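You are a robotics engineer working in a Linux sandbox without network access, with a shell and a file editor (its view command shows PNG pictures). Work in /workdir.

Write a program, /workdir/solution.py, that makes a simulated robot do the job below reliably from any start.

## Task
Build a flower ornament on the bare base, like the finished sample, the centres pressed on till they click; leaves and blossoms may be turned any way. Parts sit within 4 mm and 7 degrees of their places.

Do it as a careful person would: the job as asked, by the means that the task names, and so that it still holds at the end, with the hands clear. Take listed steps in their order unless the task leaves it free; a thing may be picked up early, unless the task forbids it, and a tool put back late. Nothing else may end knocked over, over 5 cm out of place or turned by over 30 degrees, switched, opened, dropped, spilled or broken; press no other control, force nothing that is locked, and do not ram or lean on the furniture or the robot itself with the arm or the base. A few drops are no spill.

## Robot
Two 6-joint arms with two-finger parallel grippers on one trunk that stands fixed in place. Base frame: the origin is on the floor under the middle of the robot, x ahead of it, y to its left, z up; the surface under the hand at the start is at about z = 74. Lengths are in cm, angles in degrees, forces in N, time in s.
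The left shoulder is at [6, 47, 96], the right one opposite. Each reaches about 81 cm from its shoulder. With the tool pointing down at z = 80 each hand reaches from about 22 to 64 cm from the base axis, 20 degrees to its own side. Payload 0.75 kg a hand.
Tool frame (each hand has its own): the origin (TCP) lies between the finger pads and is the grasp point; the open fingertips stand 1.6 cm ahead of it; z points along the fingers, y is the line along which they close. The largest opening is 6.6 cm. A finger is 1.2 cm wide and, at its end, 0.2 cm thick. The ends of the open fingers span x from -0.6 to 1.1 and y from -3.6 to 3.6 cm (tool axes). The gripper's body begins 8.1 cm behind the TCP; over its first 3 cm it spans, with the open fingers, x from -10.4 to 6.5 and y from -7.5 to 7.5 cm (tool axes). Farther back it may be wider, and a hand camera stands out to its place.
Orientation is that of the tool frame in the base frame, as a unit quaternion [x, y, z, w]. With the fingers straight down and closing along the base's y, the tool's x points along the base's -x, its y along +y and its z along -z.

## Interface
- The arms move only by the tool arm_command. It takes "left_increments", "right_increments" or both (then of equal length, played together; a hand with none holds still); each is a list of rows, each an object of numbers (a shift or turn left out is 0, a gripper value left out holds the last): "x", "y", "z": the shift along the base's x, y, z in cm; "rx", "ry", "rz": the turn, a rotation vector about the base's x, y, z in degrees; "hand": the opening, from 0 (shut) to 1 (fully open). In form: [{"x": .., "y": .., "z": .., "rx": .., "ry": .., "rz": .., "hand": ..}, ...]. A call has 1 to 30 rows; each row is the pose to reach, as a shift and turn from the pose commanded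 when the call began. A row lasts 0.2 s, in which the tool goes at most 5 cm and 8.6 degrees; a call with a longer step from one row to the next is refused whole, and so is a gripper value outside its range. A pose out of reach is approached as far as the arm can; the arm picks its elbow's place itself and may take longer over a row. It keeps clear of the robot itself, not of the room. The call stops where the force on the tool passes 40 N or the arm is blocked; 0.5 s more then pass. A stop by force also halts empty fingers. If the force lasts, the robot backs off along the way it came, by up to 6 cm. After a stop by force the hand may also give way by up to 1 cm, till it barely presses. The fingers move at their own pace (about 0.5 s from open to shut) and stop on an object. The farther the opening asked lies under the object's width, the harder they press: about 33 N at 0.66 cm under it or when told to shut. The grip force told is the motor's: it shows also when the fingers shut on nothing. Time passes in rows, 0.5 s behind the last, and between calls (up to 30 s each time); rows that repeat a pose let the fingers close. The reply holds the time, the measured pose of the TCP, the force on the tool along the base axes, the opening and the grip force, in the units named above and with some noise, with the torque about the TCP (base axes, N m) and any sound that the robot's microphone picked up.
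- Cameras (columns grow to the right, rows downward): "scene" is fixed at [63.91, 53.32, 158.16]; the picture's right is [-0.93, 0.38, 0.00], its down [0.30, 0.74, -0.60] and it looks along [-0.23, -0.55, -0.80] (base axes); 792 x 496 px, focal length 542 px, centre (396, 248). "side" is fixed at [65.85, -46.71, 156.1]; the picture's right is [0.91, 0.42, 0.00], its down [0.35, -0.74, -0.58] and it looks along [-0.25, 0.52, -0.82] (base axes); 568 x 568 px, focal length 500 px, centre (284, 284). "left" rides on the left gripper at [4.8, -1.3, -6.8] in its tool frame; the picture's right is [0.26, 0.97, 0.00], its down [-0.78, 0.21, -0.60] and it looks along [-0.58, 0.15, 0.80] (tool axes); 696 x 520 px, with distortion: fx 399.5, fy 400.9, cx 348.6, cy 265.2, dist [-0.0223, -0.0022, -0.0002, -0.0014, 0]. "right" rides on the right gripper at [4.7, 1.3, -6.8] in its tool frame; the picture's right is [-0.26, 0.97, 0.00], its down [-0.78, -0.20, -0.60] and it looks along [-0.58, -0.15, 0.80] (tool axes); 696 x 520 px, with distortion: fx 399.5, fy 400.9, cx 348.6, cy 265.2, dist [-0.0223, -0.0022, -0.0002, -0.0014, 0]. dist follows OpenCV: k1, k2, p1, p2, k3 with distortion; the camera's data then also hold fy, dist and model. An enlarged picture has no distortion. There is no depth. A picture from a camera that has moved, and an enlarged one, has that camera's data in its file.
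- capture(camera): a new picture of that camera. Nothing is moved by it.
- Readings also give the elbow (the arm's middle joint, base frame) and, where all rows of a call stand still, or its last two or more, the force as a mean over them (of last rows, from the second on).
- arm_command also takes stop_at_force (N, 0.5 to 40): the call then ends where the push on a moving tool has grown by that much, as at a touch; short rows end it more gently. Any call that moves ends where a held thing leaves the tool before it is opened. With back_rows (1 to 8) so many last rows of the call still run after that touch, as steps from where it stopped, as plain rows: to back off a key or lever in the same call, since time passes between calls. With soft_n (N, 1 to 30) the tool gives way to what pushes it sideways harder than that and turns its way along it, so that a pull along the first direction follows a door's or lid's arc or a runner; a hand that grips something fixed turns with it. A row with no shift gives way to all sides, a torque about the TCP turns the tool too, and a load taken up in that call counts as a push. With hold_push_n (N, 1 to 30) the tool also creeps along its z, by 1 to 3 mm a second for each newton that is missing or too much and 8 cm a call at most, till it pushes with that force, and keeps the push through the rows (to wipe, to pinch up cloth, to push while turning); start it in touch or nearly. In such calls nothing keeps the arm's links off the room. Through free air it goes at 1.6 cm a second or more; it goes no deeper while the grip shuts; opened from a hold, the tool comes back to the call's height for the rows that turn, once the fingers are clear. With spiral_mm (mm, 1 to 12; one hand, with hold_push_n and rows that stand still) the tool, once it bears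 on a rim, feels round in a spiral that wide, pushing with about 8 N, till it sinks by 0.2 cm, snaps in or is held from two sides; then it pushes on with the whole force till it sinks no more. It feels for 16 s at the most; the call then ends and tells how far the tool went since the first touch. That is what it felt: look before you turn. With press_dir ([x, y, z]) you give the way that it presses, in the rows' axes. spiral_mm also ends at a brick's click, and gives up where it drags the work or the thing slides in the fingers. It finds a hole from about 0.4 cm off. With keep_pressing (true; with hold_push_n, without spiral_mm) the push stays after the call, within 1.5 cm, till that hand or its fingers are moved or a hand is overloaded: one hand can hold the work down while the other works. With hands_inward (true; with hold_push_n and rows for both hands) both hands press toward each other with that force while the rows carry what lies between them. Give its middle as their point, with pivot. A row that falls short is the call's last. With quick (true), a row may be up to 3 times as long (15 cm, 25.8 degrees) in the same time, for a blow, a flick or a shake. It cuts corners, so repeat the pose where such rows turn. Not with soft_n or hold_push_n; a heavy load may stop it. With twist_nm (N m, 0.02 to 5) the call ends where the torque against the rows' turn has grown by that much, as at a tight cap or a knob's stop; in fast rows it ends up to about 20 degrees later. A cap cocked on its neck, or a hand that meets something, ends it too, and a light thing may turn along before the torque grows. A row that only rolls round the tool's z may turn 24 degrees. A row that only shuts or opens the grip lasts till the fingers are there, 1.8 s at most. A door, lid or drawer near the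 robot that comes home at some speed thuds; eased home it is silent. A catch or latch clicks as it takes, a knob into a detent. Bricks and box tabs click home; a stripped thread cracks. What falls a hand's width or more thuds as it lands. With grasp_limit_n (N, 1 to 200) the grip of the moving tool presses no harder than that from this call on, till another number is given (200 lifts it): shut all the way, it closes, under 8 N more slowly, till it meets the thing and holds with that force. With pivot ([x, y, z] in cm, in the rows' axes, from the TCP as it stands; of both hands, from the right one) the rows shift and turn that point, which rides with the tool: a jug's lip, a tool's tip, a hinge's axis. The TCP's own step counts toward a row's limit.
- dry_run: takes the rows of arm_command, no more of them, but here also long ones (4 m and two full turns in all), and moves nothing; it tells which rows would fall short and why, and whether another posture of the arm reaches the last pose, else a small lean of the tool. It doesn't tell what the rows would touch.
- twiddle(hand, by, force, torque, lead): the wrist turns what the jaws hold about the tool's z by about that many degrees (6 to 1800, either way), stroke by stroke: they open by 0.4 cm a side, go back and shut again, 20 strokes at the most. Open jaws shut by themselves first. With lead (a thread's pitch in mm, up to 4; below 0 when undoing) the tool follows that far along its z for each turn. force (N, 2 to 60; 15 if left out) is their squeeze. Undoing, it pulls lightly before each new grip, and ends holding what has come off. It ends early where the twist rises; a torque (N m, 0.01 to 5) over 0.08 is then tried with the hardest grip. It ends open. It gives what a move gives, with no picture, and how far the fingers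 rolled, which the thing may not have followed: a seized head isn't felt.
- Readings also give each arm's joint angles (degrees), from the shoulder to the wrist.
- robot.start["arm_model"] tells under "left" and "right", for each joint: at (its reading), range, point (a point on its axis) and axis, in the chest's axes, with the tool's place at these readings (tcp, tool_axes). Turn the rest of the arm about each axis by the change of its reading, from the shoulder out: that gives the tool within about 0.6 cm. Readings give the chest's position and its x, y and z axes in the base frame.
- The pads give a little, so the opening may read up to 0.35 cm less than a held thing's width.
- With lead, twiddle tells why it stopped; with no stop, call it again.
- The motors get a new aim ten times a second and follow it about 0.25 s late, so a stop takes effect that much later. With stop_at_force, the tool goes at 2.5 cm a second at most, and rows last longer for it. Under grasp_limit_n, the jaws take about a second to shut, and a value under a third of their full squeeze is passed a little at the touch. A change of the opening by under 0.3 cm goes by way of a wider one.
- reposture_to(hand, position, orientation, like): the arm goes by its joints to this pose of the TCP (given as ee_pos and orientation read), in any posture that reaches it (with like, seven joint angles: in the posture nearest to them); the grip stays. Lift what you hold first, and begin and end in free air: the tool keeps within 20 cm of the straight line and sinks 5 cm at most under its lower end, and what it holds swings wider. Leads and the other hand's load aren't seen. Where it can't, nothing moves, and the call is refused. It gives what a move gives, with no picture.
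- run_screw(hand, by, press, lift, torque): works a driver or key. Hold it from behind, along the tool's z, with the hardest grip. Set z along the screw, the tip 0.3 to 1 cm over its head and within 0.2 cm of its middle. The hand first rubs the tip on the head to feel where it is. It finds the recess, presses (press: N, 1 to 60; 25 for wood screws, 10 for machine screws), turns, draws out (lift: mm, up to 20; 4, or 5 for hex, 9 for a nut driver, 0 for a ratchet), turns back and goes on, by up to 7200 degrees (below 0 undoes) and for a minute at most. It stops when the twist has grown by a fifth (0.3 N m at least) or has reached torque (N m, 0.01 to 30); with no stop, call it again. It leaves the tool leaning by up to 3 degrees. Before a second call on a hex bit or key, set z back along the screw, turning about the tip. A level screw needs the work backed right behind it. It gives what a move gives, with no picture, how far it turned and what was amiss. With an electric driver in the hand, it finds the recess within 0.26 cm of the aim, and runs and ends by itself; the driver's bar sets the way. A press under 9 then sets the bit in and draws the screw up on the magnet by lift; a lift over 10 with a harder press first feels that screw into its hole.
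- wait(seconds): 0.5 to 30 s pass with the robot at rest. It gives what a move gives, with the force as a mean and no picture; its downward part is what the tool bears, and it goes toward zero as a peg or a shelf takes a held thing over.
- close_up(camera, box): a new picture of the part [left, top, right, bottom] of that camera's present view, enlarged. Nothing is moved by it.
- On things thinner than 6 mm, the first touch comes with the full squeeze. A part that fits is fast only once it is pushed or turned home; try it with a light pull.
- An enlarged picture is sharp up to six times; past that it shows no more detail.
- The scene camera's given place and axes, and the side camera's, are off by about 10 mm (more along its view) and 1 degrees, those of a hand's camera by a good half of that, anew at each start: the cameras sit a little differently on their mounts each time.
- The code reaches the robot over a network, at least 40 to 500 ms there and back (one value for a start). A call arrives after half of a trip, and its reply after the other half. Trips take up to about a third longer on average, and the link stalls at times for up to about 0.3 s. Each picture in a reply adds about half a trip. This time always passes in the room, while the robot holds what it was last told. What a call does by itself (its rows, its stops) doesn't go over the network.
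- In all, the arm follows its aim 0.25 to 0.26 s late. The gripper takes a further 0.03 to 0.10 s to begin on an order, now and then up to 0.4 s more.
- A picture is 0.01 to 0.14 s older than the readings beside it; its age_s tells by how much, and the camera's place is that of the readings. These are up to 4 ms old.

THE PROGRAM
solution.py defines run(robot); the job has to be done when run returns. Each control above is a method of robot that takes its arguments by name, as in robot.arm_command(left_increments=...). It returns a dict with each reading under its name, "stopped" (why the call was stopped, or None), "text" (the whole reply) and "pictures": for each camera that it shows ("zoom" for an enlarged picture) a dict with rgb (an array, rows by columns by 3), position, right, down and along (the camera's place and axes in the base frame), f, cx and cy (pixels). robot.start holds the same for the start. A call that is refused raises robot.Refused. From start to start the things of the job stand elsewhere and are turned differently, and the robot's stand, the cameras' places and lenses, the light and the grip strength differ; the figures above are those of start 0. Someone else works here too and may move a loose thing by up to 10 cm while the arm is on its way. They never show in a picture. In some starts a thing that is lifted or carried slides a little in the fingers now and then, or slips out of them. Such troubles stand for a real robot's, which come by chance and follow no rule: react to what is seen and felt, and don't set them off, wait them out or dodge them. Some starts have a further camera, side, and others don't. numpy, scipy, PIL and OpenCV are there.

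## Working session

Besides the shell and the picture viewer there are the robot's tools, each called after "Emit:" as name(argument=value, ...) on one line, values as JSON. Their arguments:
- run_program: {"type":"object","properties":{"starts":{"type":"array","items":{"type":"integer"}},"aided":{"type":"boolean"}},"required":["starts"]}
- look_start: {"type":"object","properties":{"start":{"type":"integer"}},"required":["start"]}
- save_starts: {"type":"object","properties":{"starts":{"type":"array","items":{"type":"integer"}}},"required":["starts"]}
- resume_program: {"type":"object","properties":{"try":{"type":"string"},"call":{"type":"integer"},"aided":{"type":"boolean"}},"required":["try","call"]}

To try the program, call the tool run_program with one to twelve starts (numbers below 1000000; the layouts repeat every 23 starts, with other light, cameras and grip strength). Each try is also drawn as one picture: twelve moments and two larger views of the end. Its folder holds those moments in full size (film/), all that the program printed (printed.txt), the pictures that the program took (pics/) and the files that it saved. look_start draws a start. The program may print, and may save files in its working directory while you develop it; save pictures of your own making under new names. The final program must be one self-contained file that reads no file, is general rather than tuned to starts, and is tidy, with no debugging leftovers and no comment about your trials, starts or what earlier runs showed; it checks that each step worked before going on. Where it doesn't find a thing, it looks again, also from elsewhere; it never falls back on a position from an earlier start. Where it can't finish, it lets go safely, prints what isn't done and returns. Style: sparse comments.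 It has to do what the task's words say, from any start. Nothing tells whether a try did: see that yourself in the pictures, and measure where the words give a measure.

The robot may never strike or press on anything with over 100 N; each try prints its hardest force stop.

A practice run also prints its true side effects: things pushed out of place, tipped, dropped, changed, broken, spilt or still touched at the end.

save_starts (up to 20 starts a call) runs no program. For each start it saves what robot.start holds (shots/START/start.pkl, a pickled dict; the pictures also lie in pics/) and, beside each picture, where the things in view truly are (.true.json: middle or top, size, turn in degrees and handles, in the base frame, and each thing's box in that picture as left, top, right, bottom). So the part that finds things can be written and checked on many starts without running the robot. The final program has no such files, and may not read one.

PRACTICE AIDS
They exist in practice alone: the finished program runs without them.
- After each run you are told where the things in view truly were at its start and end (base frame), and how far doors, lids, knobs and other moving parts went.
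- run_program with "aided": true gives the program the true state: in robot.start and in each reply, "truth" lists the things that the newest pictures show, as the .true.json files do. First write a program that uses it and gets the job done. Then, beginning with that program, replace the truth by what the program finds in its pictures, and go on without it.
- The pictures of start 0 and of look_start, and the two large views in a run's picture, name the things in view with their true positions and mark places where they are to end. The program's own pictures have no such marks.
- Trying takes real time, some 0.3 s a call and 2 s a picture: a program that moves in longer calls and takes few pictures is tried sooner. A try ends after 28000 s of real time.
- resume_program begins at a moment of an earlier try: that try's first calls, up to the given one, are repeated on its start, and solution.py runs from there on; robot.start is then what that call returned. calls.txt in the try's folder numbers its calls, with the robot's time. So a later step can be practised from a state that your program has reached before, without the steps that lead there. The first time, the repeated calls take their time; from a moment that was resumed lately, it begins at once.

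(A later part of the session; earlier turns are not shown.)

```bash
cd /workdir && kill -- -$(cat /tmp/bash_jobs.1000/b2f8326532d1/pid) 2>/dev/null; wc -l src/*.py && cat build.py && cat src/00_head.py src/80_job.py && python3 lint.py
```

```text
   103 src/00_head.py
   143 src/10_shapes.py
   359 src/20_vision.py
   253 src/30_arm.py
    81 src/40_calibration.py
   171 src/45_space.py
   173 src/50_finding.py
   448 src/55_bench.py
   261 src/60_planning.py
   453 src/70_handling.py
   104 src/80_job.py
  2549 total
import glob,sys,re
src=''.join(open(f).read() for f in sorted(glob.glob('/workdir/src/*.py')))
if len(sys.argv)>1 and sys.argv[1]=='final':
    src=''.join(l for l in src.splitlines(True) if not l.rstrip().endswith('#D'))
else:
    for f in sys.argv[1:]: src+=open(f).read()
    src+=open('/workdir/devtail.py').read()
compile(src,'solution.py','exec')
open('/workdir/solution.py','w').write(src); print(len(src.splitlines()),'lines')
"""Builds the clay flower ornament: hearts on the pegs, then stem, leaf, blossom and centre for each flower.

Every part is located by fitting its outline to the pictures. One hand carries it, and both
hand cameras line it up with its place before it is lowered.
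"""
import collections
import copy
import functools
import itertools
import math

import cv2
import numpy as np
from scipy.spatial import ConvexHull
from scipy.spatial.transform import Rotation

cv2.setNumThreads(1)

HANDS = ("left", "right")
UP = np.array([0.0, 0.0, 1.0])
TABLE = 74.0


class Failed(Exception):
    """A step did not work out; the caller may look again and retry."""


# ---------------------------------------------------------------- geometry

def unit(v):
    return np.asarray(v, float) / (np.linalg.norm(v) + 1e-12)


def turn(rotvec):
    angle = math.hypot(*rotvec) + 1e-30
    x, y, z = (float(v) / angle for v in rotvec)
    c, s = math.cos(angle), math.sin(angle)
    k = 1 - c
    return np.array([[c + x * x * k, x * y * k - z * s, x * z * k + y * s],
                     [x * y * k + z * s, c + y * y * k, y * z * k - x * s],
                     [x * z * k - y * s, y * z * k + x * s, c + z * z * k]])


def rotvec(R):
    cosine, axis = (R[0, 0] + R[1, 1] + R[2, 2] - 1) / 2, np.array([R[2, 1] - R[1, 2], R[0, 2] - R[2, 0], R[1, 0] - R[0, 1]]) / 2
    if cosine < -0.9:
        return Rotation.from_matrix(R).as_rotvec()
    sine = math.hypot(*axis) + 1e-30
    return axis * (math.atan2(sine, cosine) / sine)


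def yawed(degrees):
    return turn([0, 0, np.radians(degrees)])


def pose(p=(0, 0, 0), R=np.eye(3)):
    T = np.zeros((4, 4))
    T[:3, :3], T[:3, 3], T[3, 3] = R, p, 1
    return T


def inverse(T):
    return pose(-T[:3, :3].T @ T[:3, 3], T[:3, :3].T)


def apply(T, points):
    return np.asarray(points, float) @ T[:3, :3].T + T[:3, 3]


def shifted(T, d):
    return pose(T[:3, 3] + d, T[:3, :3])


def heading(v):
    return np.degrees(np.arctan2(v[1], v[0]))


def toward(degrees):
    return np.array([np.cos(np.radians(degrees)), np.sin(np.radians(degrees)), 0.0])


def wrap(degrees, period=360.0):
    return (degrees + period / 2) % period - period / 2


def angle_between(a, b):
    return np.degrees(np.arccos(np.clip(unit(a) @ unit(b), -1, 1)))


def swing(a, b):
    """The shortest rotation that takes direction a to direction b."""
    return turn(unit(np.cross(a, b)) * np.radians(angle_between(a, b)))


def flat(v):
    return float(np.hypot(v[0], v[1]))


def tool_axes(azimuth, tilt):
    """Fingers closing level, leaning by tilt from straight down toward the azimuth."""
    z = toward(azimuth) * np.sin(np.radians(tilt)) - UP * np.cos(np.radians(tilt))
    y = toward(azimuth + 90)
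    return np.column_stack([np.cross(y, z), y, z])


# ---------------------------------------------------------------- the job

class Job:
    def __init__(self, bench):
        self.bench, self.seats = bench, seats_on(bench.base)
        self.troubles = (Failed, ValueError, bench.robot.Refused)

    def move(self, part, way):
        if isinstance(way, Drag):
            log("MOVE drag", part, part.T[:3, 3], way.merit, way.arm.hand, *way[2:])  #D
            return drag(self.bench, part, way)
        log("MOVE", part, part.T[:3, 3], way.merit, way.arm.hand, way.hold, way.tilt, "to", way.to if way.to in self.seats else way.to.T[:3, 3])  #D
        take(self.bench, way.arm, part, way.hold, way.tilt)
        way.to.firm = put(self.bench, way.arm, way.to)
        part.handy = True
        if way.to in self.seats:
            part.seat, way.to.part = way.to, part

    def clear_the_way(self):
        """Brings nearer the parts that the flowers would shut off."""
        for part in self.bench.loose():
            seat = next((seat for seat in self.seats if seat.part is None and seat.takes(part)), None)
            for _ in range(5 if seat and not part.length and not part.handy else 0):
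                planner = Planner(self.bench, part, seat)
                part.handy = part.handy or (not part.awry and best_merit(planner.takings(finished=True)) > -2.5)
                ways = [] if part.handy else planner.ways(to_seat=False)
                if not ways:
                    break
                self.move(part, ways[0])

    def candidates(self, seat):
        """The parts that could go on a seat; the table is searched if none is known, or if a part has just gone missing."""
        bench = self.bench
        if bench.last_seen is not None or not any(seat.takes(part) for part in bench.parts):
            near, bench.last_seen = bench.last_seen, None
            bench.search(bench.base.T[:3, 3] if near is None else near, bench.complete)
        return [part for part in bench.parts if seat.takes(part)]

    def fill(self, seat):
        """One go toward filling a seat; tells whether there was anything to try."""
        parts = self.candidates(seat)
        if seat.length:
            self.clear_the_way()
        options = [(way, part) for part in parts for way in Planner(self.bench, part, seat).ways()[:1]]
        if options:
            way, part = max(options, key=lambda option: option[0].merit + 3 * option[1].fallen)
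            self.move(part, way)
        else: log("NO WAY", seat, [p.T[:3, 3] for p in parts])  #D
        return bool(options)

    def order(self):
        """Hearts first, then any stem that needs an empty hole to change hands in, then the flowers from short to tall."""
        def rank(seat):
            planners = [Planner(self.bench, part, seat) for part in self.bench.parts if seat.length and seat.takes(part)]
            return 0 if seat.kind == "heart" else 1 if any(not planner.direct(planner.takings()) for planner in planners) else 2

        return sorted(self.seats, key=rank)

    def recover(self):
        """After a failure: frees the hands, and makes sure of the base if a part could not be put on."""
        bench = self.bench
        for arm in [arm for arm in bench.arms if arm.held]:
            arm.rest()
            arm.bodies()
            if arm.holding:
                put_down(bench, arm)
                bench.park(arm)
                bench.check_base()
            else:
                forget(bench, arm.held, "has slipped out")

    def build(self):
        for seat in self.order() * 3:
            for _ in range(6):
                if seat.part or (seat.after and not seat.after.part):
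                    break
                try:
                    self.recover()
                    if not self.fill(seat):
                        break
                except self.troubles as error:
                    log("FAILED", error if isinstance(error, Failed) else traceback.format_exc())  #D
                    print(f"Trying again: {error}.")
        self.recover()


def run(robot):
    bench, job = Bench(robot), None
    try:
        bench.survey()
        for p in bench.parts: log("part", p, p.T[:2, 3], heading(p.T[:3, 0]), p.score)  #D
        job = Job(bench)
        job.build()
    except (Failed, robot.Refused) as error:
        print(f"Gave up: {error}.")
    for arm in bench.arms:
        try:
            bench.park(arm)
        except (Failed, robot.Refused) as error:
            print(f"The {arm.hand} arm stays where it is: {error}.")
    left = [str(seat) for seat in job.seats if not seat.firm] if job else ["the whole ornament"]
    print("Not done: " + ", ".join(left) + "." if left else "The ornament is finished.")
unused global _
unused global _
unused global _
unused global _
unused global _
unused global _
unused global _
undefined set()
return unused move
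lines 2513 longest [141, 142, 143, 143, 143, 145, 147, 150, 152, 152] over 140: 12
```

```bash
cd /workdir && cat src/70_handling.py
```

```text
# ---------------------------------------------------------------- taking a part

def forget(bench, part, why, fell=True):
    """Strikes out a part that is not where it was taken to be, and gives the failure to raise."""
    bench.last_seen = part.middle * [1, 1, 0] + TABLE * UP
    bench.parts.remove(part)
    if fell or part.length:
        bench.falls.append((part.sort, bench.last_seen))
    for arm in bench.arms:
        arm.held = None if arm.held is part else arm.held
    return Failed(f"{part} {why}")


def locate(bench, arm, part, radius, earlier=()):
    """Fits a part that is not held to a new picture of the hand camera."""
    view, before = bench.look(arm), part.middle
    if radius:
        scan(view, part, radius, all_turns(part))
    matches = fit([(view, part)], (0.5, 0.3, 0.2, 0.12, 0.08, 0.05), earlier)
    (share, length), strain = agreement(view, part), np.linalg.norm(difference(arm.anchor.prior, arm.anchor.T)[:3])
    log("  locate", part.kind, part.T[:3, 3], heading(part.T[:3, 0]), share, length, likelihood(view, part), "lean", angle_between(part.T[:3, 2], UP), "anchor", difference(arm.anchor.prior, arm.anchor.T)[:3])  #D
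    show("locate", view, [part])  #D
    if radius and part.kind == "centre":
        share = likelihood(view, part)
    if share < (0.55 if radius else 0.35) or length < 2 * part.shape.radius ** 0.5 or strain > 0.95:
        arm.anchor = None
        bench.misses.append((part.sort, before))
        raise forget(bench, part, "is not where it was taken to be", fell=False)
    view.cache.clear()
    return matches


def unsettle(part, play):
    """Lets the next fit move a held part in the fingers by about so many cm."""
    part.assume(part.local, doubt(play, (15 * play, 15 * play, 40 * play), apply(inverse(part.local), PAD)))


def check_hold(bench, arm):
    """Measures how the held part sits in the fingers, seeking it farther and farther from where it sat."""
    part, before = arm.held, arm.held.local
    if not arm.holding:
        raise forget(bench, part, "is not in the fingers")
    view, found = bench.look(arm), []
    for play, radius in ((0.1, 0), (0.25, 0.75), (0.6, 1.8)):
        part.local = before
        unsettle(part, play)
        if radius:
            scan(view, part, radius, np.arange(-60, 61, 10) * (1 if part.kind == "leaf" else 0.4) if PERIOD[part.kind] else (0,))
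        fit([(view, part)], (1.5 * play, play, 0.15, 0.08, 0.05))
        found.append((agreement(view, part)[0] - 0.15 * play, part.local))
        if found[-1][0] > 0.85:
            break
    share, part.local = max(found, key=lambda pair: pair[0])
    log("  hold", arm.opening, difference(before, part.local) * [1, 1, 1, 57, 57, 57], np.array([f[0] for f in found]))  #D
    show("hold", view, [part])  #D
    if share < 0.4:
        part.local = before
        raise Failed(f"{part} does not sit in the fingers as it should")


def seize(arm, part, inside):
    """Lowers the open fingers round a part and shuts them; inside is the tool's pose in the part's frame."""
    goal, opening = inverse(arm.bias) @ part.T @ inside, arm.opening
    arm.settle(shifted(goal, 1.6 * UP), PAD, 0.3, 1.0, tries=2)
    arm.slide(goal, step=0.4)
    leaning = inside[2, 2] > -0.8 and not part.length
    arm.settle(goal, PAD, 0.15 if leaning else 0.25, 0.11 if leaning else 0.15, tries=2 + 3 * leaning)
    log("  at part", apply(goal, PAD) - apply(arm.T, PAD))  #D
    if part.kind == "leaf":  # its pointed shape shoots out of a hard grip that is askew
        arm.grip(0, 4)
        if not (2.1 < arm.opening < 2.6 or arm.opening > 5.5):
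            log("  askew", arm.opening)  #D
            arm.grip(opening)
            arm.slide(shifted(arm.T, 3 * UP))
            raise Failed(f"{part} did not come to rest between the fingers")
    arm.grip(0, 18 if part.kind == "leaf" else 200)
    local = inverse(arm.bias @ arm.T) @ part.T
    arm.held, arm.width, part.parent, part.fallen = part, arm.opening, arm.frame, False
    part.local = shifted(local, [0, inverse(inside)[1, 3] - local[1, 3], 0])
    arm.bodies()


def approach(bench, arm, part, inside, opening):
    """Brings the fingers over a part, and finds it exactly; till it is struck out, this counts as a setback."""
    planned, room = part.T @ inside, bench.room(arm, opening, [part], alone=True)
    lookout = lookout_over(room, planned)
    bench.setbacks.append((part.sort, arm, planned))
    if lookout is None:
        raise Failed(f"there is no free way to {part}")
    bench.make_way(arm, [lookout, arm.kin.solve(planned)])
    bench.travel(arm, lookout, opening)
    part.unsure(0.8)
    matches = locate(bench, arm, part, 2.5)
    change, joints = difference(planned, part.T @ inside), arm.kin.solve(part.T @ inside)
    if np.linalg.norm(change * [1, 1, 1, 4, 4, 4]) > 1.8 or ease(arm.kin, joints, 8) < NEVER or room.clearance(joints, working=True) < -0.3:
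        bench.setbacks.pop()
        raise Failed(f"{part} lies otherwise than planned")
    arm.slide(shifted(inverse(arm.bias) @ part.T @ inside, 2.2 * UP), rest=2)
    locate(bench, arm, part, 0, matches)


def take(bench, arm, part, hold, tilt):
    inside, width = grasp(part, hold, tilt)
    approach(bench, arm, part, inside, opening_for(width))
    room = bench.room(arm, opening_for(width), [part], alone=True)
    lower = [grasp(part, hold, tilt, high)[0] for high in (0, 0.5) if tilt > 33]
    seize(arm, part, next((T for T in lower if merit(room, part.T @ T) > -4), inside))
    arm.slide(shifted(arm.T, (4.6 if part.length else 2.5) * UP), step=0.6)
    check_hold(bench, arm)
    bench.setbacks.pop()


def drag(bench, part, way):
    """Sets a corner of the shut fingertips in the part's hole and draws it along the table."""
    arm, inside, tip = way.arm, hook(part, way.along, way.tilt), FINGER_ENDS[0]
    approach(bench, arm, part, inside, opening_for(0))
    arm.grip(0)
    goal = shifted(inverse(arm.bias) @ part.T @ inside, -0.15 * UP)
    arm.settle(shifted(goal, 1.1 * UP), tip, 0.15, 0.3)
    arm.slide(goal, step=0.3)
    log("  hooked", apply(goal, tip) - apply(arm.T, tip), arm.force)  #D
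    arm.slide(shifted(goal, way.shift), step=0.4)
    log("  dragged", apply(goal, tip) + way.shift - apply(arm.T, tip), arm.force)  #D
    arm.slide(shifted(arm.T, 3 * UP), step=0.6)
    part.local = intended = shifted(part.local, way.shift)
    part.unsure(0.8)
    locate(bench, arm, part, 4)
    if flat(part.T[:3, 3] - intended[:3, 3]) < flat(way.shift) / 2:
        bench.setbacks.pop()


# ---------------------------------------------------------------- lining a part up with its seat

def loosen(bodies):
    """Lets the next fit find anew how these parts lean on the base or on each other."""
    for body in bodies:
        if isinstance(body, Part):
            body.assume(body.local, doubt(0.04, (1.5, 1.5, 3)))


class Sighting:
    """Views of a held part and of its seat, fitted together."""

    def __init__(self, bench, arm, seat):
        self.bench, self.arm, self.seat, self.part = bench, arm, seat, arm.held
        self.matches, self.lines, self.eyes, self.stands = [], [], [], []
        self.fixed = {name: Body(camera.T, doubt(0.3, 0.05)) for name, camera in bench.fixed.items()}
        self.targets = own_bodies(bench, seat) + [bench.base] * (seat.on is bench.base)
        unsettle(self.part, 0.1)
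        loosen(self.targets)

    @property
    def mouth(self):
        return apply(self.seat.T, self.seat.travel * UP)

    def frame(self):
        own = apply(self.part.T, self.part.shape.cloud)
        return np.vstack([own, self.mouth + corners(np.array([-3.5, -3.5, -5.5]), np.array([3.5, 3.5, 1]))])

    def promise(self, camera, blockers):
        """From 0 to 1, how much a camera at this pose would show of the part and the seat where they meet."""
        view = View(dict(rgb=np.zeros((300, 400, 0)), f=260, cx=200, cy=150), Body(camera), np.ones(3), blockers)
        view.camera.local = camera @ pose(R=swing(UP, apply(inverse(camera), self.mouth)))
        view.f = 12 * np.linalg.norm(camera[:3, 3] - self.mouth)
        lengths = []
        for bodies, around in (([self.part], self.part.T[:3, 3]), (self.targets, self.mouth)):
            points = np.vstack([outline(view, body, 3.0)[0] for body in bodies])
            lengths.append(0.25 * np.sum(np.linalg.norm(points - around, axis=1) < 3.4))
        return min(1.0, min(lengths) / 5)

    def look(self, eye):
        """Adds a view to the fit, if it shows both the part and the seat as they should be."""
        view = self.bench.look(eye, None if eye is self.arm else self.frame())
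        view.camera = self.fixed.get(eye, view.camera)
        held = Twin(self.part)
        movable = {b.origin: b.local for body in [held, view.camera] + self.targets for b in body.chain()}
        slack = (0.8, 0.5, 0.32, 0.2, 0.12, 0.08, 0.05)[eye in self.eyes:]
        matches = fit([(view, body) for body in [held] + self.targets], slack, self.matches)
        shares, lengths = np.transpose([agreement(view, body) for body in self.targets])
        part_seen, seat_seen = agreement(view, held)[0] > 0.45, shares @ lengths > max(2.5, 0.55 * lengths.sum())
        lower_end = np.prod(agreement(view, held, held.T[:3, 3]))
        show("sight", view, [held] + self.targets)  #D
        rep = (np.array(agreement(view, held)), lower_end, shares, lengths)  #D
        view.cache.clear()
        if part_seen and seat_seen:
            self.matches += matches
        else:
            for body, local in movable.items():
                body.local = local
        if part_seen and seat_seen and lower_end > 1.5:
            self.lines.append(unit(self.mouth - view.camera.T[:3, 3]))
            self.eyes += [eye] * (eye not in self.eyes)
        log("  sight", getattr(eye, "hand", eye), *rep, part_seen and seat_seen, "off", self.offset(), "hand", difference(self.part.prior, self.part.local) * [1, 1, 1, 57, 57, 57], "lean", np.degrees(self.seat.T[:2, 2]))  #D
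        return part_seen and seat_seen

    @staticmethod
    def vagueness(lines):
        """How ill these lines of sight fix a level offset: 1 for two at right angles, more for worse."""
        lines = [line for i, line in enumerate(lines) if all(angle_between(line, other) > 8 for other in lines[:i])]
        grip = sum((np.eye(3) - np.outer(line, line) for line in lines), 0.01 * np.eye(3))
        return np.linalg.eigvalsh(np.linalg.inv(grip)[:2, :2])[-1]

    def watcher_posture(self):
        """Where the other hand's camera adds most to what has been seen."""
        bench, mouth, found = self.bench, self.mouth, []
        watcher = bench.other(self.arm)
        lowered = self.arm.kin.solve(shifted(self.arm.T, self.seat.T[:3, 3] - self.part.T[:3, 3]), self.arm.joints)
        room = bench.room(watcher, other_also_at=[q for q in [lowered] if q is not None])
        postures = [watcher.joints]
        for side, rise, far in itertools.product(range(-60, 61, 15), (14, 26, 38, 50), (22, 30, 40)):
            azimuth = radial(watcher, mouth) + side
            place = mouth + far * (np.sin(np.radians(rise)) * UP - np.cos(np.radians(rise)) * toward(azimuth))
            R = tool_axes(azimuth - 0.3 * side, 66 - rise)
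            postures.append(watcher.kin.solve(pose(place - R @ watcher.mount[:3, 3], R)))
        for joints in postures:
            comfort = ease(watcher.kin, joints, 0)
            if comfort > NEVER:
                camera = watcher.kin.forward(joints) @ watcher.mount
                seen, far = in_sight(camera, np.array([mouth, self.part.T[:3, 3]]))
                line = unit(mouth - camera[:3, 3])
                new = all(angle_between(line, mouth - stand) > 10 for stand in self.stands)
                if new and seen.all() and camera[2, 3] > TABLE + 12 and room.clearance(joints) > 2.5:
                    gain = np.log(self.vagueness(self.lines + [line])) if self.lines else 0.0
                    found.append((0.5 * comfort - gain - far[0] / 60 - 0.4 * np.abs(joints - watcher.joints).max(), joints, camera))
        blockers = [b for b in bench.blockers() if b.parent is not watcher.frame and b.shape is not LINK]
        found = sorted(found, key=lambda way: -way[0])[:25]
        found = [(value + 2.5 * self.promise(camera, blockers), joints) for value, joints, camera in found]
        for _, joints in sorted(found, key=lambda way: -way[0])[:4]:
            if room.plain_route(watcher.joints, joints) is not None:
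                return joints

    def gather(self):
        """Looks till the part's offset from its seat is known in both level directions."""
        bench, watcher = self.bench, self.bench.other(self.arm)
        self.look(self.arm)
        for name, camera in self.fixed.items():
            if self.promise(camera.T, bench.blockers()) > 0.7:
                self.look(name)
        for _ in range(3):
            joints = self.watcher_posture() if self.vagueness(self.lines) > 2.5 else None
            if joints is None:
                break
            if np.abs(joints - watcher.joints).max() > 0.01:
                bench.travel(watcher, joints)
            self.stands.append((watcher.T @ watcher.mount)[:3, 3])
            self.look(watcher)
        if not self.lines:
            raise Failed(f"{self.part} could not be seen against its seat")

    def again(self):
        """Looks once more from the same places, for the part may have shifted in the fingers; tells whether it was seen."""
        self.matches = [m for m in self.matches if m["body"].origin is not self.part]
        unsettle(self.part, 0.12)
        return any([self.look(eye) for eye in self.eyes])

    def offset(self):
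        """Where the part is now, in the seat's frame."""
        self.arm.bodies()
        return apply(inverse(self.seat.T), self.part.T[:3, 3])


# ---------------------------------------------------------------- putting a part on

class Insertion(Sighting):
    """Brings a held part down on its seat at a given turn, learning how far from its aim the arm lands."""

    def __init__(self, bench, arm, seat, yaw):
        super().__init__(bench, arm, seat)
        self.yaw, self.trim, self.gain = yaw, np.zeros(3), 0.85

    def goal(self, height):
        """The tool's pose, by the readings, that holds the part in line with its seat and so far over it."""
        return inverse(self.arm.bias) @ self.seat.T @ pose(height * UP, yawed(self.yaw)) @ inverse(self.part.local)

    def dip(self, top, bottom, rise=True, aside=np.zeros(3)):
        """Gives the height over the seat that the part comes down to."""
        goal, end = shifted(self.goal(bottom), aside), self.part.local[:3, 3]
        self.arm.descend(shifted(goal, self.trim), top - bottom, rise)
        if not self.arm.holding:
            raise Failed(f"{self.part} has slipped out")
        if bottom > self.seat.rim:
            miss = apply(goal, end) - apply(self.arm.T, end)
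            if miss[2] < -1.1:
                raise Failed(f"something holds {self.part} up")
            self.trim, self.gain = np.clip(self.trim + self.gain * miss, -0.7, 0.7), 0.55
        log("  dip", bottom - self.seat.rim, self.offset() - self.seat.rim * UP, "trim", self.trim, self.arm.force)  #D
        return self.offset()[2]

    def enter(self):
        """Dips the part, more and more to the sides, till it goes in over the rim; it hovers to be looked at before each dip."""
        rim, inward = self.seat.rim, radial(self.arm, self.mouth) + 180
        stiff = self.seat.host is self.bench.base  # a stem on the base's rim, or a heart on its peg, does not slip in by itself
        self.dip(self.seat.travel + 1.55, self.seat.travel + 0.65)
        for attempt in range(7):
            if not self.again():
                return False
            self.dip(rim + 1.25 if attempt else self.seat.travel + 1.25, rim + 0.5)
            aside = 0.025 * attempt * (attempt > 1) * toward(137 * attempt) + 0.1 * stiff * toward(inward)
            if self.dip(rim + 0.8, rim - 0.5, aside=aside) > rim - 0.28 and stiff:
                self.arm.stir(inward)
                log("  stir", self.offset() - rim * UP, self.arm.force)  #D
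            if self.offset()[2] < rim - 0.28:
                return True
            self.dip(rim + 1.4, rim + 0.6)
        return False

    def lower(self):
        """Slides the part down in short goes, so that it is not forced where it sticks; gives the height that is left."""
        height = self.offset()[2]
        for _ in range(6):
            before, height = height, self.dip(height, max(-0.25, height - 1.2), rise=False)
            if height < 0.15 or height > before - 0.1:
                break
        return height

    def straighten(self):
        """Brings the stem under the held part upright."""
        stem = self.seat.host
        if stem is not self.bench.base:
            stem.local = stem.seat.local @ pose(R=yawed(heading(stem.local[:3, 0])))
            way = (self.seat.T[:3, 3] - apply(self.seat.T, self.offset())) * [1, 1, 0]
            self.arm.settle(shifted(self.arm.T, way), self.part.local[:3, 3], 0.25, 0.4, tries=2)
            log("  straighten", way)  #D

    def run(self):
        """Tells whether the part is on its seat or, having slipped out over it, may be."""
        self.arm.heard = ""
        try:
            self.gather()
            if not self.enter() or self.lower() > self.seat.rim - 0.4:
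                return False
            if self.seat.kind == "centre":
                self.arm.press((7, 11))
            self.straighten()
            return True
        except Failed as error:
            log("FAILED in insertion", error)  #D
            print(f"Trying again: {error}.")
            self.arm.rest()
            return not self.arm.holding


def release(arm, host, local, lift):
    """Opens the fingers and draws them up; the part stays at this pose on its host."""
    part = arm.held
    arm.grip(opening_for(max(arm.opening, arm.width) + 0.1))
    arm.held, part.parent, part.local, part.score = None, host, local, 1.0
    arm.slide(shifted(arm.T, lift * UP), step=0.6)


def inspect(bench, eyes, part, seat, least):
    """How far over its seat a part sits that has been let go; least is how well it has to show there."""
    bodies, seated, views = list(dict.fromkeys([part] + own_bodies(bench, seat))), part.local, []
    frame = apply(seat.T, corners(np.array([-4, -4, -5]), np.array([4, 4, 2 + (part.length or 0)])))
    for some in (eyes, [name for name in bench.fixed if name not in eyes]):
        part.local = seated
        loosen(bodies)
        part.assume(seated, doubt((0.05, 0.05, 0.3), (2, 2, 6)))
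        views += [bench.look(eye, frame) for eye in some]
        for view in views:
            view.camera = view.camera if view.camera.parent else Body(view.camera.T, doubt(0.3, 0.05))
        fit([(view, body) for view in views for body in bodies + [bench.base] * (seat.on is bench.base)], (0.5, 0.3, 0.2, 0.12, 0.08, 0.05))
        (share, length), height = mean_agreement(views, part), difference(seated, part.local)[2]
        log("  inspect", share, length, height, "lean", np.degrees(part.T[:2, 2]), np.degrees(seat.T[:2, 2]), np.ravel([agreement(view, part) for view in views]))  #D
        if share > 0.6 and length > 3 and height < 0.25:
            break
    for view in views: show("inspect", view, bodies)  #D
    if share < least and length > 3:
        raise forget(bench, part, "did not stay on its seat")
    return height


def push_home(arm, centre):
    """Presses on the top of a centre with shut fingertips."""
    arm.grip(0)
    R = arm.T[:3, :3]
    tip = FINGER_ENDS[np.argmin(FINGER_ENDS @ R[2])]
    goal = pose(apply(inverse(arm.bias) @ centre.T, 2 * centre.shape.middle) - R @ tip, R)
    arm.settle(shifted(goal, 0.7 * UP), tip, 0.12, 0.3)
    log("  push", apply(goal, tip) - apply(arm.T, tip))  #D
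    arm.slide(shifted(goal, -0.1 * UP), step=0.3)
    arm.press((5, 9, 14, 20))
    arm.slide(shifted(arm.T, 2 * UP), step=0.6)


def hover(bench, arm, seat):
    """Carries the held part over a seat; gives the turn at which it is to go on."""
    part = arm.held
    room = bench.room(arm, opening_for(arm.opening), [part] + own_bodies(bench, seat), alone=True)
    value, yaw = placement(room, inverse(part.local), seat)
    if value < NEVER:
        raise Failed(f"{part} can't be put on as it is held")
    seated = seat.T @ pose(R=yawed(yaw)) @ inverse(part.local)
    above = arm.kin.solve(shifted(seated, (seat.travel + 1.6) * UP))
    bench.make_way(arm, [above, arm.kin.solve(seated)])
    bench.travel(arm, above)
    check_hold(bench, arm)
    return yaw


def put(bench, arm, seat):
    """Puts the held part on a seat and lets go; tells whether it is fast there."""
    part = arm.held
    for _ in range(4):
        yaw = hover(bench, arm, seat)
        if seat.on is None:
            arm.descend(seat.T @ pose(-0.2 * UP, yawed(yaw)) @ inverse(part.local), 1.8, rise=False)
            arm.bodies()
            release(arm, None, on_table(part.T), 2.5)
            return False
        insertion = Insertion(bench, arm, seat, yaw)
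        if insertion.run():
            slipped, inside, eyes = not arm.holding, inverse(part.local), list(dict.fromkeys([arm] + insertion.eyes[-1:]))
            release(arm, seat.host, seat.local @ pose(R=yawed(yaw)), seat.travel + 2)
            height = inspect(bench, eyes, part, seat, 0.5 if slipped else 0.3)
            for _ in range(3):
                if seat.kind == "centre" and not arm.clicked:
                    push_home(arm, part)
                    height = inspect(bench, eyes, part, seat, 0.3)
            if seat.kind == "centre" or height < 0.35:
                part.local = shifted(part.local, -height * UP)
                return seat.kind != "centre" or arm.clicked
            seize(arm, part, inside)
        arm.slide(insertion.goal(seat.travel + 1.6), step=0.6)
        if not insertion.lines:
            for each in (bench.other(arm), arm):
                bench.park(each)
            bench.check_base()
    raise Failed(f"{part} did not go on")


def put_down(bench, arm):
    """Lays the held part on a free spot of the table, as flat as the hand allows, and leaves it to be found anew."""
    part, options = arm.held, []
    room = bench.room(arm, opening_for(arm.opening), [part], alone=True)
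    others = room.balls[:, :3] * [1, 1, 0] + TABLE * UP
    for spot, side, tilt in itertools.product(free_spots(bench, part, 12), range(-75, 76, 25), range(-40, 56, 6)):
        T = resting(part.shape, spot, tool_axes(radial(arm, spot) + side, tilt) @ part.local[:3, :3])
        tool, half = T @ inverse(part.local), (part.length or 1) / 2 * toward(heading(T[:3, 2]))
        value = min(merit(room, shifted(tool, up * UP)) for up in (0.2, 2.5))
        if value > NEVER:
            gap = segment_distance(others, spot - half, spot + half).min()
            options.append((value - 8 * apply(T, part.shape.middle)[2] - 40 * ramp(gap, 4, 0) ** 2, tool))
    if not options:
        raise Failed(f"there is no place to put {part} down")
    tool = max(options, key=lambda option: option[0])[1]
    bench.travel(arm, arm.kin.solve(shifted(tool, 2.5 * UP)))
    arm.descend(tool, 2.5, rise=False)
    arm.bodies()
    release(arm, None, part.T, 3)
    forget(bench, part, "was put down")
```

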